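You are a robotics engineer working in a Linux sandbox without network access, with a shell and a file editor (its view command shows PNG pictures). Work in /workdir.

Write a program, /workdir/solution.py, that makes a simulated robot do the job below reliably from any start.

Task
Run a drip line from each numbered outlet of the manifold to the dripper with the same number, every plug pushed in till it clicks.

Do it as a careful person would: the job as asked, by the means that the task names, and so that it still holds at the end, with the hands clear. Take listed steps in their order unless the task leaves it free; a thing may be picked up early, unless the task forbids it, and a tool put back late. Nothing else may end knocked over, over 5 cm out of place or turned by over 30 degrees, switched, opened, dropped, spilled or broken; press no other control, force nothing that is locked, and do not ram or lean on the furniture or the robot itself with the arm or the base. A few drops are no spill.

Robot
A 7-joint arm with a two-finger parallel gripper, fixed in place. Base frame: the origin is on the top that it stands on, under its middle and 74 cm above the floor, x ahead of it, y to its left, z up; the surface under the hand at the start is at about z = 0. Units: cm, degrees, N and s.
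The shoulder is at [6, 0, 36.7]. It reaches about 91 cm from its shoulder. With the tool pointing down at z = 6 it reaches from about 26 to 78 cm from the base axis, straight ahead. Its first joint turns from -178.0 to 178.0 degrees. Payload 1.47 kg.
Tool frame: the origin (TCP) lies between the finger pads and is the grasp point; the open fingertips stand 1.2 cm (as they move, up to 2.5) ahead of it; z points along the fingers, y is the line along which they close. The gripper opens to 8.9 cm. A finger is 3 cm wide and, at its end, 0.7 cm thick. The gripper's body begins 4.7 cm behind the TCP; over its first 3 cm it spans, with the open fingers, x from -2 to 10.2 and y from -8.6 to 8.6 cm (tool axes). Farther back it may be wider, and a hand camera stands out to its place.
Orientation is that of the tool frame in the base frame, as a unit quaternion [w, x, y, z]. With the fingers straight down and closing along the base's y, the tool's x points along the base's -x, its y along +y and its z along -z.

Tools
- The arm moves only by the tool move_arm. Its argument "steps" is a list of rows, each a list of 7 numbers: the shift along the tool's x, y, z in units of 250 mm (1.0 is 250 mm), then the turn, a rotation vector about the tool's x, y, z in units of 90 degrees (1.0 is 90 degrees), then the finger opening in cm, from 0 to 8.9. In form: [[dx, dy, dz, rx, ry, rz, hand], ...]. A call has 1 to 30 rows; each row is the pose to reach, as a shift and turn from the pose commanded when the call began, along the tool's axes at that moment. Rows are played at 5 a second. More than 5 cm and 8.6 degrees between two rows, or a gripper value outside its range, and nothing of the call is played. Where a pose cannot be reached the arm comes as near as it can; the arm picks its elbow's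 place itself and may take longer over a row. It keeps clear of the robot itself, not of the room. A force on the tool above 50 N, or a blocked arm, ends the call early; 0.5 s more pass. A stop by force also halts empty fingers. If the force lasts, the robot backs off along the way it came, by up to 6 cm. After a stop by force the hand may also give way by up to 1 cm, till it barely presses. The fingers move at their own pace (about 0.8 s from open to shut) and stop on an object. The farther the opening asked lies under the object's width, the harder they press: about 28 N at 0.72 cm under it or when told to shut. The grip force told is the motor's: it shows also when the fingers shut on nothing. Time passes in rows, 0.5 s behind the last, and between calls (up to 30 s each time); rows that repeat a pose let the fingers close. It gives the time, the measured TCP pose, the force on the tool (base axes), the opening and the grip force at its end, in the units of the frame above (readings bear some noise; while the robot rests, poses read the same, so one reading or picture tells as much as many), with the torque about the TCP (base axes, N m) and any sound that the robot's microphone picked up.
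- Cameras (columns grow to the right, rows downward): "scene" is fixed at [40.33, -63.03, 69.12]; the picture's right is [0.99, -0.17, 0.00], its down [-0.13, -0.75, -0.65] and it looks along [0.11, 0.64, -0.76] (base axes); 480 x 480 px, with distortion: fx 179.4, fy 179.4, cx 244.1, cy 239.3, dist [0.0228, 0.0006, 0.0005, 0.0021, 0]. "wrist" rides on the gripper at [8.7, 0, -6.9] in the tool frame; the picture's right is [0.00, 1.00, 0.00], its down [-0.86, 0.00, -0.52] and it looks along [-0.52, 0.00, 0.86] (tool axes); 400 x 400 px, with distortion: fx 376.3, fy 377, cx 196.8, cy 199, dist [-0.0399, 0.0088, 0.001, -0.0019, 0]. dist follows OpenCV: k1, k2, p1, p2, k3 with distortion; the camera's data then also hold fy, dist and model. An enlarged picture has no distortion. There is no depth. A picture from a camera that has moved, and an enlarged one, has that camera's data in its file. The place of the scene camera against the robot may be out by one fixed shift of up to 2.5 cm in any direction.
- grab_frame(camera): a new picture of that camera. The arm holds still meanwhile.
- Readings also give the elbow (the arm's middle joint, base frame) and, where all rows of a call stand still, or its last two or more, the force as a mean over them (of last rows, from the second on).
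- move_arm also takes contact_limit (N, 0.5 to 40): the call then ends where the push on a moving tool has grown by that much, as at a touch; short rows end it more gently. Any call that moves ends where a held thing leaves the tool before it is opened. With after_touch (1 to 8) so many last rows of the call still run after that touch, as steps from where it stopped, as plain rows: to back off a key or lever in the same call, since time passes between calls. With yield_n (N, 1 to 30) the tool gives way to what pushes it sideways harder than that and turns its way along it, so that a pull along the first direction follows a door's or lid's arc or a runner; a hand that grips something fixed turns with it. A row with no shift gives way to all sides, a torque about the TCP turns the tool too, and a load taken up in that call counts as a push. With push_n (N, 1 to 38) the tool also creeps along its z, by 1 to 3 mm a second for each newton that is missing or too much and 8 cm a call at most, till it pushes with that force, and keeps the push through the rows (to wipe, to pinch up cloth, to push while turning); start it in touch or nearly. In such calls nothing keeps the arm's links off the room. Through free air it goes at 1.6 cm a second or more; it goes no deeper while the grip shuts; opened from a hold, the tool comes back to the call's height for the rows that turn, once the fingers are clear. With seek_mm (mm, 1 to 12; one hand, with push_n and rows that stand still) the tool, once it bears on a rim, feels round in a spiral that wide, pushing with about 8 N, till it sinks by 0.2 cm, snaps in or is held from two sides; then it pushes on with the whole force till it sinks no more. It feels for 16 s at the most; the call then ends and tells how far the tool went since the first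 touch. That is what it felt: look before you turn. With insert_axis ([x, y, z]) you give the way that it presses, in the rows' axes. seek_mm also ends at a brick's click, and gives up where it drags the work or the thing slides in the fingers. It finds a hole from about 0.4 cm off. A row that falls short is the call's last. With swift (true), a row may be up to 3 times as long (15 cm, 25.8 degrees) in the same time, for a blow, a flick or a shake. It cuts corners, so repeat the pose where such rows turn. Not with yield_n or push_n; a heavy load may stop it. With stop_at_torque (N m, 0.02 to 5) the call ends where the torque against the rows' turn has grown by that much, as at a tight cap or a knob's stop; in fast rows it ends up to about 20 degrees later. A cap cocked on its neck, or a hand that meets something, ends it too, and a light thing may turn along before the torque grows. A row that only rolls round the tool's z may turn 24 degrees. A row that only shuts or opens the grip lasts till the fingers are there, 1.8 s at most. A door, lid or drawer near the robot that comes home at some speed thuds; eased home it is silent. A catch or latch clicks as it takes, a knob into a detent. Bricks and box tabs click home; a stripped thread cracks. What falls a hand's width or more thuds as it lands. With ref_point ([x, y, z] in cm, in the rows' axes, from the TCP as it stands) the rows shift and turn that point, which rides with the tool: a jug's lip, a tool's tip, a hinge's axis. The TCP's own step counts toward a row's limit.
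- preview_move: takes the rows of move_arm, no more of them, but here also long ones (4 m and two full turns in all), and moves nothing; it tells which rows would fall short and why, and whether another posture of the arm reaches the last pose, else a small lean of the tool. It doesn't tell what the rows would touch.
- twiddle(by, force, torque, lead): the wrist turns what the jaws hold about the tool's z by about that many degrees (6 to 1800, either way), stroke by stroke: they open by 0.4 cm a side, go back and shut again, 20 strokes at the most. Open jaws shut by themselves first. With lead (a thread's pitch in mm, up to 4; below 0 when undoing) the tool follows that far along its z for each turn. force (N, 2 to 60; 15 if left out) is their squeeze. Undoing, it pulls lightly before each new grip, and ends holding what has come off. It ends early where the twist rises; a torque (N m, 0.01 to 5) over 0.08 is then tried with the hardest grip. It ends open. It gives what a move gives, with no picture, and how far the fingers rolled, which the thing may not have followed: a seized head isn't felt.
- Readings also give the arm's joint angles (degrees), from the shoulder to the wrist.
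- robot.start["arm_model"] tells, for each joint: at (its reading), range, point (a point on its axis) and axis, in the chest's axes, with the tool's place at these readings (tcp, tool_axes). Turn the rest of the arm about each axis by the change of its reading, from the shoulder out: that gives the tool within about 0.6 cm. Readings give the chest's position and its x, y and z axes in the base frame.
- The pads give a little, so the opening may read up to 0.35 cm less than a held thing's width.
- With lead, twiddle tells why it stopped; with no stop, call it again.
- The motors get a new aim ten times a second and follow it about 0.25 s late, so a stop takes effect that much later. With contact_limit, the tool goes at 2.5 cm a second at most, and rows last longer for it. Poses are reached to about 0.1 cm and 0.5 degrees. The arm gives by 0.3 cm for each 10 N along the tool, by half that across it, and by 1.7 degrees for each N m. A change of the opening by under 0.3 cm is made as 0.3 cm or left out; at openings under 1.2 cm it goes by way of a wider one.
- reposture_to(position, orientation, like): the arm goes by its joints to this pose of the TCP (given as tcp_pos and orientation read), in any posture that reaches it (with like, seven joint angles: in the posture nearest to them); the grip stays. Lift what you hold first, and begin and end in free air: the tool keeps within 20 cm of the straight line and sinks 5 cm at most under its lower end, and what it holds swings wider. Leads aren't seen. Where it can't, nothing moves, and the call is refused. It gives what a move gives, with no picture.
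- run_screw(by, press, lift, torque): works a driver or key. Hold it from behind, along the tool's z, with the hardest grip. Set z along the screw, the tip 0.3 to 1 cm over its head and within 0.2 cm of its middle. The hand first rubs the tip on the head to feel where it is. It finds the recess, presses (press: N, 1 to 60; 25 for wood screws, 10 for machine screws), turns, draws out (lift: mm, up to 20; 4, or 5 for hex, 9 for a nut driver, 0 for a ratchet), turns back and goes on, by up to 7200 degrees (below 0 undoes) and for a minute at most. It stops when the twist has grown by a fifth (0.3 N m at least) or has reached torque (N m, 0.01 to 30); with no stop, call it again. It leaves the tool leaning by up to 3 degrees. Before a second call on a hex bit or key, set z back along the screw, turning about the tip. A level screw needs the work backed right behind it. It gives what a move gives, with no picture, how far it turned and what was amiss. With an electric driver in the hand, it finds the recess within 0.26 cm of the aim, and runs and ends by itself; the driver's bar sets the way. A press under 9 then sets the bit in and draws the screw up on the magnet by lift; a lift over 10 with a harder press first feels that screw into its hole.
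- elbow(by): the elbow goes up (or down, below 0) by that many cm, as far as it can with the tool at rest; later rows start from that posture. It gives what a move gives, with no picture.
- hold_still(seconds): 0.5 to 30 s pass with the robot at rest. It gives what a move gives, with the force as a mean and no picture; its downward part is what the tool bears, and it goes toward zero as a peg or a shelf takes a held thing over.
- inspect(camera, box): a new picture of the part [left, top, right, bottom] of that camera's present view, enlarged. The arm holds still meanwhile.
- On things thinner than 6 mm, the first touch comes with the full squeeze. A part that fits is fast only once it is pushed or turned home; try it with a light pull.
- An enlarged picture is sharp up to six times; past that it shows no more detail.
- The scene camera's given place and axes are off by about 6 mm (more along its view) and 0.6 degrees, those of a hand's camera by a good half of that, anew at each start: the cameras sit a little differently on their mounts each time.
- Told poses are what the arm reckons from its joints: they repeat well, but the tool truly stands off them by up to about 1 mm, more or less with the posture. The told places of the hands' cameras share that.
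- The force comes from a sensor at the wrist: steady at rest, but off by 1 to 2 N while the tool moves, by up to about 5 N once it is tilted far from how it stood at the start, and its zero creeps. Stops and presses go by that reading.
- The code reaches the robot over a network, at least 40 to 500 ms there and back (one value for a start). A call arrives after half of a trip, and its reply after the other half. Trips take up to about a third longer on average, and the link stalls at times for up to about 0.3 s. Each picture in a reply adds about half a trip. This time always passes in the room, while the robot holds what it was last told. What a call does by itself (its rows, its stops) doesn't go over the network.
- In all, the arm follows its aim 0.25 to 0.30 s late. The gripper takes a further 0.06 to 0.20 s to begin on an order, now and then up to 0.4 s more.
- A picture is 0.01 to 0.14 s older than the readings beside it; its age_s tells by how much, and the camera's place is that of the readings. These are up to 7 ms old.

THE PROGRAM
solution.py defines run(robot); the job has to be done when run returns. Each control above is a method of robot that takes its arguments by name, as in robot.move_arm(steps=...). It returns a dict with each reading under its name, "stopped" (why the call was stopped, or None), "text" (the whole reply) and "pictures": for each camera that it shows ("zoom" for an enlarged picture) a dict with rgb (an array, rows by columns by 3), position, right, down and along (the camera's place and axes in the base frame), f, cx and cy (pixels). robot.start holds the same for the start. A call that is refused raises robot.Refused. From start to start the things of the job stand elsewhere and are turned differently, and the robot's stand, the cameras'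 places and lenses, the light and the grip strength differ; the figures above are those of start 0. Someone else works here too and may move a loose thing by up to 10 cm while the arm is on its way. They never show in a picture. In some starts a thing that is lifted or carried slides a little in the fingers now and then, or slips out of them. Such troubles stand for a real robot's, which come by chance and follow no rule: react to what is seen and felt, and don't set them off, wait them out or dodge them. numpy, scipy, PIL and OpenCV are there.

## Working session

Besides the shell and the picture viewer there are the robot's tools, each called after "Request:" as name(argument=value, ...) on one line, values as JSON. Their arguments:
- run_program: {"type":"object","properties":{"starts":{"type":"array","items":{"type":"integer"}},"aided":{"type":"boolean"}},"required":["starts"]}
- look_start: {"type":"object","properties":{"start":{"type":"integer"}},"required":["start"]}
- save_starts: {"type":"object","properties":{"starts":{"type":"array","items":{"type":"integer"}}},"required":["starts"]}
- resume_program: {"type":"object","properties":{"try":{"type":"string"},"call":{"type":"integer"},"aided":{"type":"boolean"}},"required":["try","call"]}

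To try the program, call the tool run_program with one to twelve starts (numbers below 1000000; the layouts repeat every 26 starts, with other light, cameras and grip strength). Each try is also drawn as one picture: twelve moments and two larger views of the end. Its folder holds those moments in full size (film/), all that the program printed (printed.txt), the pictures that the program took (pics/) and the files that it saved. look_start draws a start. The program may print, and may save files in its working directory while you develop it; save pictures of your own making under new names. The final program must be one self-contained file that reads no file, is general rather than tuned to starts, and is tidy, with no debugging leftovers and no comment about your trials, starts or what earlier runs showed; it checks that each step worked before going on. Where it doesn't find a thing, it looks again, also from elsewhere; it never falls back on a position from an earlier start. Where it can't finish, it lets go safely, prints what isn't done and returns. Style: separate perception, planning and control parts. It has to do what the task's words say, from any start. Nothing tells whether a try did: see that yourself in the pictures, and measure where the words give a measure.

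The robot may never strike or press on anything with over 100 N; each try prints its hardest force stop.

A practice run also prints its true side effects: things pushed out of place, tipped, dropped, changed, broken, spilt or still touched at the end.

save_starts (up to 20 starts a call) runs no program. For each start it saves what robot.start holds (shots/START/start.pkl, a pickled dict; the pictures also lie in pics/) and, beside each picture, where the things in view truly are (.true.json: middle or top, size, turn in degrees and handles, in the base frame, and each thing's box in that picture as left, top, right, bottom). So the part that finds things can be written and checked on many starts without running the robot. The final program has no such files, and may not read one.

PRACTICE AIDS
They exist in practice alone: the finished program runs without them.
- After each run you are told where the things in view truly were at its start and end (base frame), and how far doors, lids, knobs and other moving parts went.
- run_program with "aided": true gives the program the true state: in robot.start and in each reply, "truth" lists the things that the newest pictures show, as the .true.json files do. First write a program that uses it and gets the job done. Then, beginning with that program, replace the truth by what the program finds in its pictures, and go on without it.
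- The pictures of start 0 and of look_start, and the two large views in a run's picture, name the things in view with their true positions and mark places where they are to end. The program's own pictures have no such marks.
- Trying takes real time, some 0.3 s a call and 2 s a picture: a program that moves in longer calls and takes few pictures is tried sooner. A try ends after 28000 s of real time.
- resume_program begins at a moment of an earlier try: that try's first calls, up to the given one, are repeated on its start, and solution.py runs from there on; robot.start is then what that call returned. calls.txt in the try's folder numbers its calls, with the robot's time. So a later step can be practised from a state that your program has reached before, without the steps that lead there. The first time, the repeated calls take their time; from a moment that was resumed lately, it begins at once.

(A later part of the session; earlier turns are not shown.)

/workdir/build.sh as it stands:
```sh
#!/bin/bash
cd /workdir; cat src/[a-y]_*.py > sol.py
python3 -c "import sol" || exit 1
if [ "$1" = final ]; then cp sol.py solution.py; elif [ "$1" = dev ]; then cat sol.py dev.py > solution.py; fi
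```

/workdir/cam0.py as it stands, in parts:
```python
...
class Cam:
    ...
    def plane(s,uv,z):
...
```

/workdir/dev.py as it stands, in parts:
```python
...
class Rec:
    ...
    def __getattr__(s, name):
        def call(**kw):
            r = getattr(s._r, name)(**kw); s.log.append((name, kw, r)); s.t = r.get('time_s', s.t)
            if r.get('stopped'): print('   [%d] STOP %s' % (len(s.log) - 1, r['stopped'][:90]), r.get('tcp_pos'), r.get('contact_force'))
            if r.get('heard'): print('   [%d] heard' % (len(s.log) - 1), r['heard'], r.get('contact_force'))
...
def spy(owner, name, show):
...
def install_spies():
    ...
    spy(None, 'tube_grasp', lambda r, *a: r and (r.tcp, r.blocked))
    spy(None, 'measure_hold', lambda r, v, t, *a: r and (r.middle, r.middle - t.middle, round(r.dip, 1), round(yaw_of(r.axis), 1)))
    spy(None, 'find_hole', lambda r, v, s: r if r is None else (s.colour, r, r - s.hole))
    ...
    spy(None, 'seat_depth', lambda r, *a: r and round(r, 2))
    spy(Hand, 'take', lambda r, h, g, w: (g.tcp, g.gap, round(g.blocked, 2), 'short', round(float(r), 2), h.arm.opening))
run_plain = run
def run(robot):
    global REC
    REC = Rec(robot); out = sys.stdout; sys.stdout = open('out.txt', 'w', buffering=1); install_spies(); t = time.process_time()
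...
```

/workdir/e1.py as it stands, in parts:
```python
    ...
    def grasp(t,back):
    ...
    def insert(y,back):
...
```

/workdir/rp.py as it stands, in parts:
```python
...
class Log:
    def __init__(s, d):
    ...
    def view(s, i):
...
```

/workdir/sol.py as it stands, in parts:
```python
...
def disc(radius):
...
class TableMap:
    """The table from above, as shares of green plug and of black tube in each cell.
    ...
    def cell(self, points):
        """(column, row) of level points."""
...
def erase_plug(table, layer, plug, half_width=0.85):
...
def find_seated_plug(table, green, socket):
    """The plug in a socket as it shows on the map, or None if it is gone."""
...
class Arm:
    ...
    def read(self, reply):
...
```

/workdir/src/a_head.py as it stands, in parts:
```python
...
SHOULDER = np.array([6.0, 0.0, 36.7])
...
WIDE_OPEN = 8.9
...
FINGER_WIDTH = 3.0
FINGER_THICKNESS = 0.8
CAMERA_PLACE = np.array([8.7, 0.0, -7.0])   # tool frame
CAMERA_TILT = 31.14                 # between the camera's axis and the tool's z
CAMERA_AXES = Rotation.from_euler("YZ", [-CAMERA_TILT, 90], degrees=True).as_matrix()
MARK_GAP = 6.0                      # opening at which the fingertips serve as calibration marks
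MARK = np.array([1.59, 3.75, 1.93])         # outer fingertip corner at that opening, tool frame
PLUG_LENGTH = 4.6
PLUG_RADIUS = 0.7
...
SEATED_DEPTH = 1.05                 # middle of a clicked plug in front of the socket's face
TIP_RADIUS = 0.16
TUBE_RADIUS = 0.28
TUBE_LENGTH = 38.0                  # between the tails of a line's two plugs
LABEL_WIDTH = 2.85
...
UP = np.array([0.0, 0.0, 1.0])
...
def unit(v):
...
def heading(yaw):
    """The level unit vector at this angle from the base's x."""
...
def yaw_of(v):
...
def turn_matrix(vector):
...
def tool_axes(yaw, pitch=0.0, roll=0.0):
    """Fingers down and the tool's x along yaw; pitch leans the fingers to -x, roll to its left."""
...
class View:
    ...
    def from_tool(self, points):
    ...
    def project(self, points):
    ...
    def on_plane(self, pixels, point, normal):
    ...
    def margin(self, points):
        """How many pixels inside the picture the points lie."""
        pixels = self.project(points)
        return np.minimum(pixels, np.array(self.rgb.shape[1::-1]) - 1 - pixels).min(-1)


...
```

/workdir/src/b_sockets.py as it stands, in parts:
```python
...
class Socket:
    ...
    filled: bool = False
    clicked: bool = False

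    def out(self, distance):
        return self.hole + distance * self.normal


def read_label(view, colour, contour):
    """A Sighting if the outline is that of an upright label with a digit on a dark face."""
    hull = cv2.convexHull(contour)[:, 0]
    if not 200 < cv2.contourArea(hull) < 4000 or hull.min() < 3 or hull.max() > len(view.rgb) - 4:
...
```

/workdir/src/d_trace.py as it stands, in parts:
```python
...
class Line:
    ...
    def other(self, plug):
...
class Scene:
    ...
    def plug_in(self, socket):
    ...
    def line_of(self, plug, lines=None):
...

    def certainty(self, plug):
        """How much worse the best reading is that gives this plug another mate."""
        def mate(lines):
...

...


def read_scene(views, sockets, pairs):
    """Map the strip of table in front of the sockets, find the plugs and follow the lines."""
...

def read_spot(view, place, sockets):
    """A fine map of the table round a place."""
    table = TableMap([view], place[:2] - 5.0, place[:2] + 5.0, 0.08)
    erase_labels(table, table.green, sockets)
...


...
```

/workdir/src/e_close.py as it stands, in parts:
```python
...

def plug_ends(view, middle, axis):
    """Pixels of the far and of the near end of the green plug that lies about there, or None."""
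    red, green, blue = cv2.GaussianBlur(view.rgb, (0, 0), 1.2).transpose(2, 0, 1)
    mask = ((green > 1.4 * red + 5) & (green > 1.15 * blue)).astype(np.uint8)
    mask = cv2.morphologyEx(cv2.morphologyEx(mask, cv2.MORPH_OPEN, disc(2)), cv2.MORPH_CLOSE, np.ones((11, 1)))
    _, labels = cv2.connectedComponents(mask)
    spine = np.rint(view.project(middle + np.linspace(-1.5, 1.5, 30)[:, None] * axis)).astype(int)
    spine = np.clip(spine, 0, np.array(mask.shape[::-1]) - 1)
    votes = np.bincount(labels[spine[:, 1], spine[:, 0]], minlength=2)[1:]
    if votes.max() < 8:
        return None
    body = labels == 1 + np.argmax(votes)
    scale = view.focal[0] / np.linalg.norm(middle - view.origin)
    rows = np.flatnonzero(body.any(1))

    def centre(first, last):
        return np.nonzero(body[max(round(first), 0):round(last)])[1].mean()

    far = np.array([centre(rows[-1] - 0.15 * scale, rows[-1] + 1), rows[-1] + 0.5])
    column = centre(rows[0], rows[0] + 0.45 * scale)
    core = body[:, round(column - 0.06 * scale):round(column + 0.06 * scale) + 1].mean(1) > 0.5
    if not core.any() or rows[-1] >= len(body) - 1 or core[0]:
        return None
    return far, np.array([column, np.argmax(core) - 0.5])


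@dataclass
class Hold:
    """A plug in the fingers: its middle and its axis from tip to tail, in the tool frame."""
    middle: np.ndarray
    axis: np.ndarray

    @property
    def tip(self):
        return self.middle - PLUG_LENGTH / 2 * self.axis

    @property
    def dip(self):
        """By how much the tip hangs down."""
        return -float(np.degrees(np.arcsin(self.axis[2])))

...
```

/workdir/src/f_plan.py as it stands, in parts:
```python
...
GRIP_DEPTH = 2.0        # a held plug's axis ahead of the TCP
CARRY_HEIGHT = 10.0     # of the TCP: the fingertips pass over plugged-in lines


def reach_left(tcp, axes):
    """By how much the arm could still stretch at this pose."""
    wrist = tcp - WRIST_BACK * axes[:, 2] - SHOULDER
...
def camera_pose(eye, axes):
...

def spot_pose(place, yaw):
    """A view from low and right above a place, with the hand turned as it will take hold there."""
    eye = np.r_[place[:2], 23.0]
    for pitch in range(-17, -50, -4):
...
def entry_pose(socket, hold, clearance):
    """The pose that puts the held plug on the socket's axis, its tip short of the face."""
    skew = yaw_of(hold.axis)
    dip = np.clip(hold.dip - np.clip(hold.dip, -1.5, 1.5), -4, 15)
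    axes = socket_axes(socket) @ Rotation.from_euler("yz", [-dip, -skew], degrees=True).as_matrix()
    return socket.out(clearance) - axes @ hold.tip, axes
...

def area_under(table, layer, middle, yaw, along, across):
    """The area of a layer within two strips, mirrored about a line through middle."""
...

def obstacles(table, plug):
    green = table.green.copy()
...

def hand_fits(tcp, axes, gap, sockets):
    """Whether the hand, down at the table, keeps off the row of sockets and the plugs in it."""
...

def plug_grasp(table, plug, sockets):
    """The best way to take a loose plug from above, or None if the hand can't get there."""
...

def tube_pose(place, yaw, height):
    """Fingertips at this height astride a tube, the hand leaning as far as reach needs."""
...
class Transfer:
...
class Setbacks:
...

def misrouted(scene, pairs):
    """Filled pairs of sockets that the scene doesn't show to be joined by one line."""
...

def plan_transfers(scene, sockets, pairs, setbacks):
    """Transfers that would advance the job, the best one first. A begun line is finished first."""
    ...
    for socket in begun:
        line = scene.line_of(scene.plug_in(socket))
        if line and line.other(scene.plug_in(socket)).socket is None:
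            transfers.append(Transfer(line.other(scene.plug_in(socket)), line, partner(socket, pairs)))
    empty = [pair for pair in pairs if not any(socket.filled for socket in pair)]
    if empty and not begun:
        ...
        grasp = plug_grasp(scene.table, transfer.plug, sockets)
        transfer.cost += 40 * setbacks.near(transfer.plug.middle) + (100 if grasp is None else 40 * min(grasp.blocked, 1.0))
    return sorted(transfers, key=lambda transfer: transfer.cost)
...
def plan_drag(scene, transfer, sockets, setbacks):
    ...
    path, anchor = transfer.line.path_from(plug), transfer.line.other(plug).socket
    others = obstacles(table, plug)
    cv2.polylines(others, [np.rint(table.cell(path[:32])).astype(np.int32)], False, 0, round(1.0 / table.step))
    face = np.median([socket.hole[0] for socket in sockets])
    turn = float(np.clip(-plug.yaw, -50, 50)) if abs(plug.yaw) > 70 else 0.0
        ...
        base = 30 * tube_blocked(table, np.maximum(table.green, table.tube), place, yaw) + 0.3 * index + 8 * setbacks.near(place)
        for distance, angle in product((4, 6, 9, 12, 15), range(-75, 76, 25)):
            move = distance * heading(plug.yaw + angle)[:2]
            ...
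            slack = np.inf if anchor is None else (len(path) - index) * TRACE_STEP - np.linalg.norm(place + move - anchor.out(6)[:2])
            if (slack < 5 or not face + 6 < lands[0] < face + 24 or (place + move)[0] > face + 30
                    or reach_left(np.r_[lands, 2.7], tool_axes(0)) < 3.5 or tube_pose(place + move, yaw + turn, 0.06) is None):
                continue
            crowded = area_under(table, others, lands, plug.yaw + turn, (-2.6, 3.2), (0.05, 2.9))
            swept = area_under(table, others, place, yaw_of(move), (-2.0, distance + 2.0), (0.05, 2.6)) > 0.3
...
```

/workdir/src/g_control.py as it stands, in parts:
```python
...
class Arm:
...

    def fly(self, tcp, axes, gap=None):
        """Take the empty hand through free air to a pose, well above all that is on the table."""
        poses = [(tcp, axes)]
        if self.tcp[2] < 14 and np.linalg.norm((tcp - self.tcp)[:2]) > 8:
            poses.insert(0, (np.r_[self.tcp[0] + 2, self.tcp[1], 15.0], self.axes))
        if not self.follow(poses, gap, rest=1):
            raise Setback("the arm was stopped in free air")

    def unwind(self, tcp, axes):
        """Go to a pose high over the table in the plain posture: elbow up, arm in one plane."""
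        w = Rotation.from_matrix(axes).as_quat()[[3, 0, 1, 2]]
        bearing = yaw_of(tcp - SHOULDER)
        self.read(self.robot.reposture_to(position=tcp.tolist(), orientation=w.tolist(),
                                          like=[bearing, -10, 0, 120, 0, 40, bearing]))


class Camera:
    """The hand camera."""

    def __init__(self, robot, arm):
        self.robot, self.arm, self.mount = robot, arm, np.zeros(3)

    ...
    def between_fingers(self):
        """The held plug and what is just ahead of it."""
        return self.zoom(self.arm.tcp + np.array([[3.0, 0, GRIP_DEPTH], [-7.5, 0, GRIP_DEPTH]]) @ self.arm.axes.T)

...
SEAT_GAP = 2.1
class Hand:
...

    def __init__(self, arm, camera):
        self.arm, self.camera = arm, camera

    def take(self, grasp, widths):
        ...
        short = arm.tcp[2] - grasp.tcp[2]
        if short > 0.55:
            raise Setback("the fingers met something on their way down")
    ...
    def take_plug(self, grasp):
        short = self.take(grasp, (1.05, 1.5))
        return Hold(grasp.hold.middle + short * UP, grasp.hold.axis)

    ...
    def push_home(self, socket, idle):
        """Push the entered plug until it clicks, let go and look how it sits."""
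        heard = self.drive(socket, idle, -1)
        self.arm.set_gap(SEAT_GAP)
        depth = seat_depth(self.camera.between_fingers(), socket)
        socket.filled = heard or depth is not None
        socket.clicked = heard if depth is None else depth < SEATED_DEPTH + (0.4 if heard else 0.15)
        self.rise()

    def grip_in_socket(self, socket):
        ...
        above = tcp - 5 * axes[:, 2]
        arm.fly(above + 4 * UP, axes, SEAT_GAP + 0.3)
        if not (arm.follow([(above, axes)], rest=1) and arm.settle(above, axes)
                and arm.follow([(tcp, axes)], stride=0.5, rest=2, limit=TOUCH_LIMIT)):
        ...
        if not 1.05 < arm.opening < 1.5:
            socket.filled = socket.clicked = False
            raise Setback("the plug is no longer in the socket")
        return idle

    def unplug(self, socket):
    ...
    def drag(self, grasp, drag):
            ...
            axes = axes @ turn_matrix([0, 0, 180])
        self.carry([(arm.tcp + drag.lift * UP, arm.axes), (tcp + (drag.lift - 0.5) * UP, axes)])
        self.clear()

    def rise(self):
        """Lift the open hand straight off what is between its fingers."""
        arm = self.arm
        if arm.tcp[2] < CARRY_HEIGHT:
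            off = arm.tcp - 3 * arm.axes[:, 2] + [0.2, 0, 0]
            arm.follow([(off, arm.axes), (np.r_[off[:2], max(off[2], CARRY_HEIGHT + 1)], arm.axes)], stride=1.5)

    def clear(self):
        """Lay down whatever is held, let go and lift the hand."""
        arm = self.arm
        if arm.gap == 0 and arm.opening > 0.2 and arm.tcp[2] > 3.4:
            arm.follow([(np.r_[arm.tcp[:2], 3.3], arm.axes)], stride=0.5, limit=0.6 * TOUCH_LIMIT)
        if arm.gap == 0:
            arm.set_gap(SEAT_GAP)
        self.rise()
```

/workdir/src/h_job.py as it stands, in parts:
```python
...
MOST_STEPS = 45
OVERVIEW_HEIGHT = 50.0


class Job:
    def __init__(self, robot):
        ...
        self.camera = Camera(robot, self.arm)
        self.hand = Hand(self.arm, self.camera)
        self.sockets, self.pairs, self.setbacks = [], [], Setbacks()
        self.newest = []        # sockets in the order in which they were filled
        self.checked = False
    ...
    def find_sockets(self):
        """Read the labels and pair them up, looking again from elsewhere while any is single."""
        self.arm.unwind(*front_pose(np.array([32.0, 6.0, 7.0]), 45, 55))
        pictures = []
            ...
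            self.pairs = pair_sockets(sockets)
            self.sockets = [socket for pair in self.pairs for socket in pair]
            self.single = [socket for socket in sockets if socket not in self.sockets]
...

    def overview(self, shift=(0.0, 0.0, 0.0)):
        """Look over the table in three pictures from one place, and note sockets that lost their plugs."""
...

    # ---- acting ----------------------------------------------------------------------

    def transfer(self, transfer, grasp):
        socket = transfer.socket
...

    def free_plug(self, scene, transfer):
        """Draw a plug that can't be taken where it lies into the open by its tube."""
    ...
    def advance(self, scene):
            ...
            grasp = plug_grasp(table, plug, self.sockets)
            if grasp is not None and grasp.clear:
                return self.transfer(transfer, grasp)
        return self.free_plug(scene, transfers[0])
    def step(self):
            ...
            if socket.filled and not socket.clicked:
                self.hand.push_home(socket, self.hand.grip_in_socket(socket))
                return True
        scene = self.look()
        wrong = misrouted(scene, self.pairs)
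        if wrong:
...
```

```bash
cd /workdir && python3 - <<'EOF'
import re
def sub(path, old, new):
    s = open(path).read(); assert s.count(old) == 1, (path, old[:60], s.count(old)); open(path, 'w').write(s.replace(old, new))

sub('src/a_head.py', '''        """How many pixels inside the picture the points lie."""
        pixels = self.project(points)
        return np.minimum(pixels, np.array(self.rgb.shape[1::-1]) - 1 - pixels).min(-1)
''', '''        """How many pixels the points lie inside the picture, and outside the wide open fingers."""
        pixels = self.project(points)
        inside = np.minimum(pixels, np.array(self.rgb.shape[1::-1]) - 1 - pixels).min(-1)
        x, y = np.moveaxis((pixels - self.centre) / self.focal, -1, 0)
        return np.minimum(inside, self.focal[0] * np.maximum(FINGER_CORNER[0] - np.abs(x), FINGER_CORNER[1] - y))
''')
sub('src/a_head.py', '''MARK_GAP = 6.0 ''', '''FINGER_CORNER = (0.32, 0.13)        # slopes to the side and down beyond which wide open fingers show
MARK_GAP = 6.0 ''')

s = open('src/e_close.py').read()
a, b = s.index('def plug_ends'), len(s)
s = s[:a] + '''def plug_ends(view, middle, axis):
    """Pixels of the tip and of the tail of the plug between the fingers, or None.

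    The tail is sought on the plug's axis alone, where its tube hides any other plug behind it.
    """
    red, green, blue = cv2.GaussianBlur(view.rgb, (0, 0), 1.2).transpose(2, 0, 1)
    mask = ((green > 1.4 * red + 5) & (green > 1.15 * blue)).astype(np.uint8)
    mask = cv2.morphologyEx(cv2.morphologyEx(mask, cv2.MORPH_OPEN, disc(2)), cv2.MORPH_CLOSE, np.ones((9, 1)))
    scale = view.focal[0] / np.linalg.norm(middle - view.origin)
    column, row = view.project(middle + PLUG_LENGTH / 2 * axis)
    aside = np.abs(np.arange(mask.shape[1]) - column) / scale
    if aside.min() > 0.05:
        return None
    core = np.r_[False, mask[:, aside < 0.07].mean(1) > 0.5, False]
    runs = np.flatnonzero(np.diff(core)).reshape(-1, 2)
    runs = runs[(runs[:, 1] - runs[:, 0] > 1.8 * scale) & (runs[:, 1] > row + 1.5 * scale)]
    if not len(runs):
        return None
    first, last = runs[0]
    _, labels = cv2.connectedComponents(mask * (aside < 0.8))
    rows, columns = np.nonzero(labels == labels[(first + last) // 2, aside < 0.07].max())
    if first == 0 or rows.max() >= len(mask) - 1:
        return None
    tip = np.array([columns[rows > rows.max() - 0.15 * scale].mean(), rows.max() + 0.5])
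    return tip, np.array([column, first - 0.5])


@dataclass
class Hold:
    """A plug in the fingers: its middle in the tool frame, and the angle by which its tip hangs down."""
    middle: np.ndarray
    dip: float = 0.0

    @property
    def axis(self):
        """From the tip to the tail."""
        return heading(self.dip)[[0, 2, 1]] * [1, 1, -1]

    @property
    def tip(self):
        return self.middle - PLUG_LENGTH / 2 * self.axis

    def marks(self):
        """The two points that plug_ends sees."""
        top = np.cross([0.0, 1.0, 0.0], self.axis)
        return np.array([self.tip + TIP_RADIUS * top, self.tip + PLUG_LENGTH * self.axis + TAIL_MARK * top])


def measure_hold(view, taken, touching=None):
    """How the plug sits in the fingers, or None if it isn't seen there.

    One picture leaves the distance open. That follows from how the plug was taken off the table
    or, if its tip is touching a socket's face, from that face.
    """
    ends = plug_ends(view, view.from_tool(taken.middle), view.tool @ taken.axis)
    if ends is None:
        return None

    def misfit(pose):
        hold = Hold(pose[:3], pose[3])
        seen = (view.project(view.from_tool(hold.marks())) - ends).ravel()[[0, 1, 3]] / 1.5
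        raised = taken.middle[2] - hold.middle[2] - 1.2 * abs(hold.axis[2])
        doubts = np.array([(hold.middle[0] - taken.middle[0]) / 0.12, raised / 0.1, hold.dip / 4])
        face = 0.0 if touching is None else (view.from_tool(hold.tip) - touching.hole) @ touching.normal / 0.03
        return np.r_[seen, np.sign(doubts) * np.sqrt(2 * np.log1p(doubts ** 2 / 2)), face]

    fits = [least_squares(misfit, np.r_[taken.middle - up * UP, 0.5], x_scale=[1, 1, 1, 20], max_nfev=60)
            for up in (0.0, 0.8)]
    pose = min(fits, key=lambda fit: fit.cost).x
    return Hold(pose[:3], float(pose[3]))


def tip_miss(view, hold, socket):
    """How far from the hole's middle the plug meets the face that it touches, or None."""
    ends = plug_ends(view, view.from_tool(hold.middle), view.tool @ hold.axis)
    if ends is None:
        return None
    meets = view.on_plane(ends[0], socket.hole, socket.normal) + TIP_RADIUS * view.tool[:, 2]
    return float(np.linalg.norm(meets - socket.hole))


def seat_depth(view, socket):
    """How far the middle of a released plug stands out from its socket, or None if it isn't there."""
    ends = plug_ends(view, socket.out(SEATED_DEPTH), socket.normal)
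    if ends is None:
        return None
    top = unit(np.cross(view.tool[:, 1], socket.normal))
    tail = view.on_plane(ends[1], socket.hole + TAIL_MARK * top, top)
    depth = (tail - socket.hole) @ socket.normal - PLUG_LENGTH / 2
    return float(depth) if 0.5 < depth < 2.3 else None
'''
open('src/e_close.py', 'w').write(s)
sub('src/a_head.py', 'TIP_RADIUS = 0.16\n', 'TIP_RADIUS = 0.16\nTAIL_MARK = 0.22                    # over the axis, where the tube is seen to leave the plug\n')
EOF
cat > t3.py <<'EOF'
from rp import *
import re
for d in ('015_start1','015_start4','015_start9','015_start14'):
    L=Log(d); T=open(f'runs/{d}/out.txt').read()
    for m in re.finditer(r'\[(\d+)\] (measure_hold|seat_depth) (.*)',T):
        i=int(m[1]); v=L.view(i); so=min(L.sockets,key=lambda s:abs(s.hole[1]-v.tcp[1]))
        tr=[t for t in L.log[i][2]['truth'] if 'plug' in t['name']]
        t=min(tr,key=lambda t:np.linalg.norm(np.array(t['centre'])-v.from_tool(np.array([-1,0,2.]))))
        if m[2]=='measure_hold':
            h=measure_hold(v,Hold(np.array([-1,0,2.])))
            print(d,i,'hold',h and (h.middle,round(h.dip,1)),'true',(np.array(t['centre'])-v.tcp)@v.tool,t['tilt'],t['yaw'],'| old',m[3][:40])
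        else:
            hs=re.findall(r"find_hole \('\w+', array\(\[(.*?)\]",T[:m.start()])[-1]; so.hole=np.array([float(x) for x in hs.split(',')])
            print(d,i,'   seat',seat_depth(v,so),'old',m[3],t['centre'],so.hole)
EOF
./build.sh && python3 t3.py
```

```text
015_start1 38 hold (array([-1.07,  0.  ,  1.94]), 0.0) true [-1.22  0.04  2.01] 90 90.0 | old (array([-1.11,  0.01,  1.97]), array([-0
015_start1 52    seat 1.1444680840407448 old 1.14 [32.7, -50.0, 4.5] [ 31.74 -49.99   4.55]
015_start4 54 hold (array([-1.01, -0.  ,  1.98]), -0.3) true [-1.03  0.08  2.02] 90 90.0 | old (array([-1.02,  0.  ,  1.99]), array([-0
015_start4 69    seat 1.179560285083706 old 1.18 [32.7, 20.4, 4.5] [31.58 20.5   4.57]
015_start4 96 hold (array([-1.09,  0.02,  1.79]), 7.1) true [-1.21  0.03  1.86] 83 92.0 | old (array([-1.13,  0.01,  1.82]), array([-0
015_start4 110    seat 1.2856445142090767 old 0.86 [32.7, -4.9, 4.5] [31.61 -4.94  4.56]
015_start4 126 hold (array([-1.06, -0.01,  1.94]), 0.1) true [-1.22  0.06  2.03] 90 90.0 | old (array([-1.1 ,  0.01,  1.97]), array([-0
015_start4 141    seat 1.1754639961574678 old 1.22 [32.8, 5.0, 4.5] [31.62  5.09  4.54]
015_start4 168 hold (array([-1.06, -0.  ,  1.94]), 0.1) true [-1.22  0.11  2.01] 90 90.0 | old (array([-1.1 ,  0.  ,  1.97]), array([-0
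015_start4 181    seat 1.2751869381640275 old 1.28 [32.8, 29.6, 4.5] [31.59 29.66  4.56]
015_start4 312 hold None true [-1.41  0.1  -0.19] 91 91.0 | old None
015_start4 357 hold (array([-0.91,  0.  ,  2.12]), 3.4) true [-1.18  0.04  2.33] 86 90.0 | old (array([-1.13,  0.  ,  2.34]), array([-0
015_start4 370    seat 1.3093410240597079 old 1.17 [32.8, -4.9, 4.5] [31.62 -4.91  4.54]
015_start9 38 hold (array([-1.02,  0.01,  1.97]), 0.7) true [-1.16 -0.03  2.06] 90 90.0 | old None
015_start9 54 hold (array([-1.08,  0.02,  1.92]), 0.5) true [-1.29 -0.07  1.97] 90 90.0 | old (array([-1.12,  0.01,  1.95]), array([-0
015_start9 66    seat 1.1922596856145287 old 1.18 [32.8, 5.0, 4.5] [31.68  4.89  4.59]
015_start9 80 hold (array([-1.09, -0.01,  1.79]), 6.9) true [-1.23 -0.12  1.82] 84 89.0 | old None
015_start9 97 hold (array([-1.07, -0.  ,  1.81]), 6.7) true [-1.19 -0.05  1.84] 84 89.0 | old None
015_start9 115 hold (array([-1.03, -0.02,  1.82]), 7.5) true [-1.24 -0.09  1.99] 83 89.0 | old None
015_start9 131 hold (array([-1.09, -0.01,  1.77]), 7.8) true [-1.23 -0.06  1.85] 83 89.0 | old None
015_start9 164 hold (array([-1.05, -0.03,  1.77]), 9.1) true [-1.29 -0.09  1.98] 82 89.0 | old None
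015_start9 197 hold (array([-1.05, -0.01,  1.85]), 5.6) true [-1.24 -0.09  1.93] 85 89.0 | old None
015_start9 285 hold (array([-1.09, -0.01,  1.91]), 0.8) true [-1.31 -0.07  2.03] 90 90.0 | old None
015_start9 319 hold (array([-1.12,  0.01,  1.84]), 0.4) true [-1.34 -0.1   1.96] 90 90.0 | old (array([-1.26,  0.01,  1.96]), array([-0
015_start9 333    seat 1.1648321455011894 old 1.17 [32.7, 30.4, 4.5] [31.66 30.27  4.57]
015_start9 347 hold (array([-1.06,  0.  ,  1.94]), 0.6) true [-1.2  -0.1   2.07] 90 90.0 | old (array([-1.08, -0.  ,  1.96]), array([-0
015_start9 362    seat 1.0987145466128028 old 1.1 [32.7, 39.6, 4.5] [31.66 39.52  4.55]
015_start9 518 hold (array([-1.07,  0.02,  1.93]), 0.3) true [-1.21 -0.05  2.02] 90 90.0 | old (array([-1.1 ,  0.01,  1.96]), array([-0
015_start9 533    seat 1.1531985260818574 old 1.11 [32.7, 15.0, 4.5] [31.66 14.89  4.59]
015_start14 40 hold (array([-1.02,  0.01,  1.88]), 5.3) true [-1.01  0.11  1.92] 85 90.0 | old (array([-1.03, -0.  ,  1.88]), array([-0
015_start14 56    seat 1.1201952627028238 old 0.9 [32.7, -24.6, 4.5] [ 31.6  -24.46   4.61]
015_start14 70 hold (array([-1.05,  0.02,  1.85]), 6.0) true [-1.18  0.18  1.95] 84 92.0 | old (array([-1.06,  0.01,  1.86]), array([-0
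015_start14 84    seat 1.1856128949191849 old 0.89 [32.7, -49.9, 4.5] [ 31.67 -49.85   4.58]
015_start14 99 hold (array([-1.07,  0.01,  1.9 ]), -2.2) true [-1.11  0.1   1.95] 92 90.0 | old (array([-1.1 ,  0.01,  1.92]), array([-0
015_start14 114    seat 1.2555743864221065 old 1.28 [32.8, -40.0, 4.5] [ 31.62 -39.89   4.62]
015_start14 155 hold (array([-0.98,  0.01,  2.01]), 0.0) true [-0.99  0.11  2.01] 90 90.0 | old (array([0.23, 0.28, 1.65]), array([ 1.23
015_start14 206 hold (array([-1.01,  0.  ,  1.99]), -0.0) true [-0.99  0.11  1.99] 90 90.0 | old None
015_start14 275 hold (array([-0.93,  0.  ,  2.05]), 0.2) true [-0.94  0.14  2.06] 90 90.0 | old None
015_start14 364 hold (array([-0.9 ,  0.01,  2.08]), 0.6) true [-0.97  0.13  2.24] 90 90.0 | old (array([-0.85,  0.01,  2.02]), array([0.
015_start14 376    seat 1.1900522523573152 old 1.19 [32.7, -15.4, 4.5] [ 31.6  -15.28   4.58]
015_start14 451 hold None true [-3.23  0.22  2.23] 92 89.0 | old None
```

```bash
cd /workdir && cat > ed.py <<'EOF'
def sub(path, old, new):
    path = 'src/' + path
    s = open(path).read(); assert s.count(old) == 1, (path, old[:60], s.count(old)); open(path, 'w').write(s.replace(old, new))
def between(path, start, end, new):
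    path = 'src/' + path
    s = open(path).read(); a = s.index(start); b = len(s) if end is None else s.index(end, a)
    open(path, 'w').write(s[:a] + new + s[b:])
EOF
python3 - <<'EOF'
from ed import *
F='f_plan.py'
between(F, 'def spot_pose', 'def spot_pose', '''def overview_poses(sockets, shift):
    """Three views from one place that pan along the strip of table in front of the sockets."""
    holes = np.array([socket.hole for socket in sockets])
    middle = np.r_[(holes.min(0) + holes.max(0))[:2] / 2, 0.0]
    eye = middle + OVERVIEW_PLACE + shift
    back = np.degrees(np.arctan2(eye[0] - middle[0] + 5, eye[2])) - 21
    pan = np.degrees(np.arctan2(-shift[1], eye[2])) / 2
    return [camera_pose(eye, tool_axes(0, back - CAMERA_TILT, pan + roll)) for roll in (-28, 0, 28)]


''')
sub(F, "CARRY_HEIGHT = 10.0     # of the TCP: the fingertips pass over plugged-in lines\n",
"""CARRY_HEIGHT = 10.0     # of the TCP: the fingertips pass over plugged-in lines
FREE_HEIGHT = 20.0      # of the TCP: the hand passes over everything
OVERVIEW_PLACE = np.array([20.0, 0.0, 50.0])    # from the foot of the row's middle
RELEASE_GAP = 4.4       # wide enough that a springy tube doesn't wedge between the fingers
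""")
sub(F, '''    skew = yaw_of(hold.axis)
''', '')
sub(F, '''Rotation.from_euler("yz", [-dip, -skew], degrees=True).as_matrix()''', 'turn_matrix([0, -dip, 0])')
between(F, '@dataclass\nclass Grasp', 'def area_under', '''@dataclass
class Grasp:
    tcp: np.ndarray
    axes: np.ndarray
    gap: float
    blocked: float          # cm² of tubes where the fingers come down; they make for a shallow grip
    hold: Hold = None


''')
between(F, 'def obstacles', 'def hand_fits', '''def other_plugs(table, plug):
    green = table.green.copy()
    erase_plug(table, green, plug, 1.0)
    return green


def clutter(table, plug, path):
    """All that lies on the table, but for this plug and this much of its tube."""
    layer = np.maximum(other_plugs(table, plug), table.tube)
    cv2.polylines(layer, [np.rint(table.cell(path)).astype(np.int32)], False, 0, round(1.0 / table.step))
    return layer


''')
between(F, 'def plug_grasp', 'def tube_pose', '''def plug_pose(middle, yaw, back):
    """The hand round a lying plug, this far behind its middle, and how it will hold it; or None."""
    for roll in (0, 3, 6):
        axes = tool_axes(yaw, 0, roll * np.sign((middle - SHOULDER[:2]) @ heading(yaw + 90)[:2]))
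        hold = Hold(np.array([-back, 0.0, GRIP_DEPTH + 0.025 * roll]))
        tcp = np.r_[middle, PLUG_RADIUS] - axes @ hold.middle
        if reach_left(tcp, axes) > 1.2:
            return tcp, axes, hold
    return None


def plug_grasp(table, plug, sockets):
    """The best way to take a loose plug from above, or None if it is covered or out of the hand's way."""
    if abs(plug.yaw) > 125 or area_under(table, table.tube, plug.middle, plug.yaw, (-1.1, 1.5), (0.05, 0.3)) > 0.1:
        return None
    green, best = other_plugs(table, plug), None
    for gap, back in product((2.3, 1.9), (1.0, 1.2, 0.8, 1.45)):
        pose = plug_pose(plug.middle, plug.yaw, back)
        if pose is None or not hand_fits(*pose[:2], gap, sockets):
            continue
        fingers = ((back - FINGER_WIDTH / 2 - 0.1, back + FINGER_WIDTH / 2 + 0.15), (0.8, gap / 2 + FINGER_THICKNESS + 0.15))
        blocked = area_under(table, table.tube, plug.middle, plug.yaw, *fingers)
        if area_under(table, green, plug.middle, plug.yaw, *fingers) < 0.1 and (best is None or blocked < 0.05 < best.blocked):
            best = Grasp(*pose[:2], gap, blocked, pose[2])
    return best


def resting_place(scene, transfer, tcp, yaw, sockets):
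    """A free place near the hand to lay the transfer's plug down."""
    table, face = scene.table, np.median([socket.hole[0] for socket in sockets])
    layer = clutter(table, transfer.plug, transfer.line.path)
    places = [np.array([x, y]) for x in np.arange(face + 11, face + 24, 1.5) for y in tcp[1] + np.arange(-9, 9.1, 1.5)]

    def cost(place):
        crowded = area_under(table, layer, place, yaw, (-3.6, 2.2), (0.05, 3.0))
        stretched = max(0.0, 3 - reach_left(np.r_[place, CARRY_HEIGHT], tool_axes(yaw)))
        return 3 * crowded + 10 * stretched + 0.3 * np.linalg.norm(place - tcp[:2]) + 0.1 * np.linalg.norm(place - transfer.plug.middle)

    return min(places, key=cost)


''')
between(F, 'def misrouted', 'def plan_transfers', '''def unproven(scene, pairs):
    """Filled pairs of sockets that the scene doesn't show to be joined by one line."""
    return [(a, b) for a, b in pairs if a.filled and b.filled and scene.mate(a) is not (scene.plug_in(b) or False)]


def misrouted(scene, pairs):
    """Those of them where a line is clearly seen to lead elsewhere."""
    return [pair for pair in unproven(scene, pairs)
            if all(scene.plug_in(socket) for socket in pair)
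            and any(scene.certainty(scene.plug_in(socket)) > 2 for socket in pair)]


''')
sub(F, '''        line = scene.line_of(scene.plug_in(socket))
        if line and line.other(scene.plug_in(socket)).socket is None:
            transfers.append(Transfer(line.other(scene.plug_in(socket)), line, partner(socket, pairs)))
''', '''        mate = scene.mate(socket)
        if mate and mate.socket is None:
            transfers.append(Transfer(mate, scene.line_of(mate), partner(socket, pairs)))
''')
sub(F, "(100 if grasp is None else 40 * min(grasp.blocked, 1.0))", "(100 if grasp is None else 20 * min(grasp.blocked, 1.0))")
sub(F, '''    others = obstacles(table, plug)
    cv2.polylines(others, [np.rint(table.cell(path[:32])).astype(np.int32)], False, 0, round(1.0 / table.step))
''', '''    others = clutter(table, plug, path[:32])
''')
sub(F, "for distance, angle in product((4, 6, 9, 12, 15), range(-75, 76, 25)):", "for distance, angle in product((5, 7, 9, 12, 15), range(-75, 76, 25)):")
sub(F, '''            if (slack < 5 or not face + 6 < lands[0] < face + 24 or (place + move)[0] > face + 30
                    or reach_left(np.r_[lands, 2.7], tool_axes(0)) < 3.5 or tube_pose(place + move, yaw + turn, 0.06) is None):
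                continue
''', '''            end = tube_pose(place + move, yaw + turn, 0.06)
            if (slack < 5 or not face + 7 < lands[0] < face + 24 or (place + move)[0] > face + 30
                    or reach_left(np.r_[lands, 2.7], tool_axes(0)) < 3.5 or not (end and hand_fits(*end, RELEASE_GAP, sockets))):
                continue
''')
D='d_trace.py'
sub(D, '''    def certainty(self, plug):''', '''    def mate(self, socket):
        """The plug at the other end of the line that sticks in this socket, or None."""
        line = self.line_of(self.plug_in(socket))
        return line and line.other(self.plug_in(socket))

    def certainty(self, plug):''')
sub(D, '''def read_spot(view, place, sockets):
    """A fine map of the table round a place."""
    table = TableMap([view], place[:2] - 5.0, place[:2] + 5.0, 0.08)''', '''def read_spot(view, place, sockets):
    """A fine map of the table round a place."""
    table = TableMap([view], place[:2] - 6.0, place[:2] + 6.0, 0.08)''')

G='g_control.py'
between(G, '    def fly(self', 'class Camera', '''    def fly(self, tcp, axes, gap=None):
        """Take the empty hand straight through free air."""
        if not self.follow([(tcp, axes)], gap, rest=1):
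            raise Setback("the arm was stopped in free air")

    def travel(self, tcp, axes, gap=WIDE_OPEN):
        """Take the empty hand over everything to a pose, in the plain posture: elbow up, arm in one plane."""
        if self.tcp[2] < FREE_HEIGHT - 1 or self.gap != gap:
            self.fly(np.r_[self.tcp[:2], max(self.tcp[2], FREE_HEIGHT)], self.axes, gap)
        high, bearing = np.r_[tcp[:2], max(tcp[2], FREE_HEIGHT)], yaw_of(tcp - SHOULDER)
        try:
            self.read(self.robot.reposture_to(
                position=high.tolist(), orientation=np.roll(Rotation.from_matrix(axes).as_quat(), 1).tolist(),
                like=[bearing, 10, 0, 120, 0, 40, bearing - yaw_of(axes[:, 0])]))
        except self.robot.Refused:
            self.fly(high, axes)
        if np.linalg.norm(tcp - self.tcp) > 0.2:
            self.fly(tcp, axes)


''')
sub(G, '''        return Hold(grasp.hold.middle + short * UP, grasp.hold.axis)''', '''        return Hold(grasp.hold.middle + short * UP)''')
sub(G, '''        if short > 0.55:''', '''        if short > 0.62:''')
sub(G, '''        return self.zoom(self.arm.tcp + np.array([[3.0, 0, GRIP_DEPTH], [-7.5, 0, GRIP_DEPTH]]) @ self.arm.axes.T)''',
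 '''        return self.zoom(self.arm.tcp + np.array([[2.8, 0, GRIP_DEPTH], [-8.5, 0, GRIP_DEPTH]]) @ self.arm.axes.T)''')
sub(G, '''        socket.filled = heard or depth is not None
        socket.clicked = heard if depth is None else depth < SEATED_DEPTH + (0.4 if heard else 0.15)
''', '''        socket.pushes += 1
        if depth is None:
            socket.clicked = heard
        else:
            socket.clicked = (heard or socket.pushes > 1) and depth < SEATED_DEPTH + (0.5 if heard else 0.3)
''')
sub(G, '''        heard = self.drive(socket, idle, -1)
''', '''        socket.filled = True
        heard = self.drive(socket, idle, -1)
''')
sub(G, '''        arm.fly(above + 4 * UP, axes, SEAT_GAP + 0.3)
''', '''        arm.travel(above + 4 * UP, axes, SEAT_GAP + 0.3)
''')
sub(G, '''            socket.filled = socket.clicked = False
            raise Setback("the plug is no longer in the socket")''', '''            socket.pushes += 1
            raise Setback("the fingers didn't get the plug in the socket")''')
sub(G, '''        socket.filled = socket.clicked = False
        self.carry([(self.arm.tcp + 2 * socket.normal, self.arm.axes)])
        self.clear()
''', '''        socket.empty()
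        self.lay_down(socket.out(11.0)[:2])
''')
between(G, '        self.carry([(arm.tcp + drag.lift', None, '''        self.carry([(arm.tcp + drag.lift * UP, arm.axes), (tcp + (drag.lift - 0.5) * UP, axes)])
        self.clear()

    @property
    def holding(self):
        return self.arm.gap == 0 and self.arm.opening > 0.2

    def lay_down(self, place):
        """Take what is held to a place, as far as its line allows, and leave it there."""
        arm = self.arm
        away = arm.tcp + 1.5 * arm.axes[:, 0]
        arm.follow([(away, arm.axes), (np.r_[away[:2], CARRY_HEIGHT], arm.axes), (np.r_[place, CARRY_HEIGHT], arm.axes)], limit=TUG_LIMIT)
        self.clear()

    def rise(self, gap=None):
        """Lift the open hand straight off what is between its fingers."""
        arm = self.arm
        if arm.tcp[2] < CARRY_HEIGHT:
            off = arm.tcp - 3 * arm.axes[:, 2] + [0.2, 0, 0]
            arm.follow([(off, arm.axes), (np.r_[off[:2], max(off[2], CARRY_HEIGHT + 1)], arm.axes)], gap, stride=1.5)

    def clear(self):
        """Lower whatever is held, let go and lift the hand."""
        arm = self.arm
        if self.holding and arm.tcp[2] > 3.4:
            arm.follow([(np.r_[arm.tcp[:2], 3.1], arm.axes)], stride=0.5, limit=0.6 * TOUCH_LIMIT)
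        if arm.gap == 0:
            arm.set_gap(RELEASE_GAP if hand_fits(arm.tcp, arm.axes, RELEASE_GAP, self.sockets) else SEAT_GAP)
        self.rise()
''')
sub(G, '''    def rise(self, gap=None):''', '''    def rise(self):''')
sub(G, '''CARRY_HEIGHT + 1)], arm.axes)], gap, stride=1.5)''', '''CARRY_HEIGHT + 1)], arm.axes)], stride=1.5)''')
sub(G, '''    def __init__(self, arm, camera):
        self.arm, self.camera = arm, camera
''', '''    def __init__(self, arm, camera, sockets):
        self.arm, self.camera, self.sockets = arm, camera, sockets
''')
B='b_sockets.py'
sub(B, '''    clicked: bool = False

    def out(self, distance):
        return self.hole + distance * self.normal
''', '''    clicked: bool = False
    pushes: int = 0         # on the plug that is in it

    def out(self, distance):
        return self.hole + distance * self.normal

    def empty(self):
        self.filled, self.clicked, self.pushes = False, False, 0
''')
H='h_job.py'
sub(H, 'OVERVIEW_HEIGHT = 50.0\n', '')
sub(H, '''        self.hand = Hand(self.arm, self.camera)
        self.sockets, self.pairs, self.setbacks = [], [], Setbacks()
''', '''        self.sockets, self.pairs, self.single = [], [], []
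        self.hand = Hand(self.arm, self.camera, self.sockets)
        self.setbacks = Setbacks()
''')
sub(H, "self.arm.unwind(*front_pose", "self.arm.travel(*front_pose")
sub(H, "self.sockets = [socket for pair", "self.sockets[:] = [socket for pair")
between(H, '    def overview', '    # ---- acting', '''    def overview(self, shift):
        """Look over the table in three pictures from one place."""
        poses = overview_poses(self.sockets, np.array(shift))
        if self.arm.tcp[1] < poses[1][0][1]:
            poses.reverse()
        self.arm.travel(*poses[0])
        views = []
        for tcp, axes in poses:
            if views:
                self.arm.fly(tcp, axes)
            corners = CAMERA_PLACE + 40 * np.array([[-0.38, -0.36, 1], [0.38, 0.4, 1]]) @ CAMERA_AXES.T
            views.append(self.camera.view() if len(views) == 1 else self.camera.zoom(tcp + corners @ axes.T))
        return read_scene(views, self.sockets, self.pairs)

    def doubts(self, scene):
        """What speaks against acting on this scene, as a number; 0 if nothing does."""
        unseen = sum(socket.filled and scene.plug_in(socket) is None for socket in self.sockets)
        unsure = sum(max(0.0, 1 - scene.certainty(scene.plug_in(socket)) / 3) for socket in open_ends(self.sockets, self.pairs))
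        return 4 * unseen + 3 * len(unproven(scene, self.pairs)) + 2 * unsure + (not scene.lines)

    def look(self):
        """The clearest scene out of as many overviews as it takes."""
        scenes = []
        for shift in ((0, 0, 0), (5, 10, -2), (3, -10, 2)):
            scenes.append(self.overview(shift))
            if self.doubts(scenes[-1]) == 0:
                break
        return min(scenes, key=self.doubts)

    def look_closely(self, place, yaw):
        pose = spot_pose(place, yaw)
        if np.linalg.norm(pose[0] - self.arm.tcp) < 12 and self.arm.tcp[2] > 12:
            self.arm.fly(*pose, WIDE_OPEN)
        else:
            self.arm.travel(*pose)
        corners = np.r_[place[:2], PLUG_RADIUS] + np.array([[x, y, 0] for x in (-4.5, 4.5) for y in (-4.5, 4.5)])
        return read_spot(self.camera.zoom(corners), place, self.sockets)

    def holds_plug(self, socket):
        table = self.look_closely(socket.out(3.0), 0.0)
        return find_seated_plug(table, table.green, socket) is not None

''')
between(H, '    def transfer(self', '    def free_plug', '''    def transfer(self, scene, transfer, grasp):
        socket = transfer.socket
        try:
            taken = self.hand.take_plug(grasp)
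            self.hand.bring(taken, socket)
            idle = self.hand.enter(taken, socket)
        except Setback:
            self.setbacks.add(transfer.plug.middle)
            if self.hand.holding and self.arm.tcp[2] > 4:
                self.hand.lay_down(resting_place(scene, transfer, self.arm.tcp, yaw_of(self.arm.axes[:, 0]), self.sockets))
            raise
        self.newest.append(socket)
        self.hand.push_home(socket, idle)

    def finish_plug(self, socket):
        """See to a plug that hasn't clicked: push it again or, after some tries, take it out."""
        if not self.holds_plug(socket):
            socket.empty()
        elif socket.pushes % 4 == 3:
            self.hand.unplug(socket)
        else:
            self.hand.push_home(socket, self.hand.grip_in_socket(socket))

''')
sub(H, '''            if grasp is not None and grasp.clear:
                return self.transfer(transfer, grasp)''', '''            if grasp is not None:
                return self.transfer(scene, transfer, grasp)''')
sub(H, '''                self.hand.push_home(socket, self.hand.grip_in_socket(socket))
                return True
        scene = self.look()
''', '''                self.finish_plug(socket)
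                return True
        scene = self.look()
        for socket in self.sockets:
            if socket.filled and scene.plug_in(socket) is None and not self.holds_plug(socket):
                socket.empty()
                return True
''')
EOF
python3 - <<'EOF'
s=open('/workdir/dev.py').read()
s=s.replace("round(r.dip, 1), round(yaw_of(r.axis), 1)))","round(r.dip, 1)))")
s=s.replace("    spy(Hand, 'take',","    spy(Job, 'holds_plug', lambda r, j, s: (s.colour, s.hole[1], r))\n    spy(None, 'resting_place', lambda r, *a: r)\n    spy(Hand, 'take',")
s=s.replace("            r = getattr(s._r, name)(**kw); s.log","            try: r = getattr(s._r, name)(**kw)\n            except s.Refused as e: print('   [%d] REFUSED' % len(s.log), name, e); s.log.append(('refused', kw, {})); raise\n            s.log")
s=s.replace("run_plain = run\n","run_plain = run\nMOST_STEPS = 20\n")
s=s.replace("r['stopped'][:90]","r['stopped'][:45]")
open('/workdir/dev.py','w').write(s)
EOF
./build.sh dev && python3 - <<'EOF'
import sys; sys.path.insert(0,'/workdir')
from rp import *
L=Log('015_start4')
for sh in ((0, 0, 0), (5, 10, -2), (3, -10, 2)):
    for tcp,ax in overview_poses(L.sockets,np.array(sh)): print(tcp,ax[:,2],round(reach_left(tcp,ax),1))
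L=Log('015_start9')
for sh in ((0, 0, 0), (5, 10, -2), (3, -10, 2)):
    for tcp,ax in overview_poses(L.sockets,np.array(sh)): print(tcp,ax[:,2],round(reach_left(tcp,ax),1))
for s in L.sockets: p=spot_pose(s.out(3),0); print(s.hole,p[0],p[1][:,2],round(reach_left(*p),1))
EOF
```

```text
[46.75 23.46 41.11] [ 0.43 -0.42 -0.8 ] 20.4
[46.75 28.18 39.93] [ 0.43  0.   -0.9 ] 23.8
[46.75 32.91 41.11] [ 0.43  0.42 -0.8 ] 27.9
[50.82 32.85 40.06] [ 0.34 -0.52 -0.78] 8.9
[50.82 37.2  38.48] [ 0.34 -0.1  -0.93] 13.0
[50.82 41.79 39.14] [ 0.34  0.35 -0.87] 17.9
[49.45 14.38 42.84] [ 0.4  -0.35 -0.84] 23.1
[49.45 19.13 42.13] [ 0.4   0.09 -0.91] 25.5
[49.45 23.65 43.72] [ 0.4   0.5  -0.76] 28.7
[46.84 33.21 41.11] [ 0.43 -0.42 -0.8 ] 13.4
[46.84 37.94 39.93] [ 0.43  0.   -0.9 ] 17.6
[46.84 42.67 41.11] [ 0.43  0.42 -0.8 ] 22.1
[50.91 42.61 40.06] [ 0.34 -0.52 -0.78] 1.3
[50.91 46.96 38.48] [ 0.34 -0.1  -0.93] 6.1
[50.91 51.54 39.14] [ 0.34  0.35 -0.87] 11.4
[49.54 24.13 42.84] [ 0.4  -0.35 -0.84] 17.7
[49.54 28.88 42.13] [ 0.4   0.09 -0.91] 21.2
[49.54 33.41 43.72] [ 0.4   0.5  -0.76] 25.2
[31.68 25.75  4.53] [28.41 25.75 13.76] [ 0.29  0.   -0.96] 42.5
[31.65 54.87  4.53] [28.37 54.87 13.76] [ 0.29  0.   -0.96] 15.6
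[31.67 34.94  4.53] [28.4  34.95 13.76] [ 0.29  0.   -0.96] 34.3
[31.64 62.88  4.53] [28.36 62.89 13.76] [ 0.29  0.   -0.96] 7.8
[31.71  4.96  4.53] [29.38  5.28 13.76] [ 0.29  0.   -0.96] 55.1
[31.68 30.34  4.53] [28.4  30.35 13.76] [ 0.29  0.   -0.96] 38.5
[31.7  14.96  4.53] [28.42 14.96 13.76] [ 0.29  0.   -0.96] 51.0
[31.67 39.54  4.53] [28.39 39.55 13.76] [ 0.29  0.   -0.96] 30.1
[31.66 44.14  4.53] [28.39 44.14 13.76] [ 0.29  0.   -0.96] 25.8
[31.63 70.92  4.53] [33.19 67.37 12.51] [ 0.19  0.48 -0.86] 11.1
```

```bash
cd /workdir && python3 - <<'EOF'
from ed import *
sub('f_plan.py', "eye = np.r_[place[:2], 23.0]", "eye = np.r_[place[:2], 28.0]")
sub('f_plan.py', "FREE_HEIGHT = 20.0 ", "FREE_HEIGHT = 18.5 ")
sub('f_plan.py', "    return [(a, b) for a, b in pairs if a.filled and b.filled and scene.mate(a) is not (scene.plug_in(b) or False)]",
 "    return [(a, b) for a, b in pairs if a.filled and b.filled and not (scene.mate(a) and scene.mate(a).socket is b)]")
sub('h_job.py', '''        pose = spot_pose(place, yaw)
        if np.linalg.norm(pose[0] - self.arm.tcp) < 12 and self.arm.tcp[2] > 12:
            self.arm.fly(*pose, WIDE_OPEN)
        else:
            self.arm.travel(*pose)
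''', '''        self.arm.travel(*spot_pose(place, yaw))
''')
EOF
./build.sh dev
```

```text
(no output)
```

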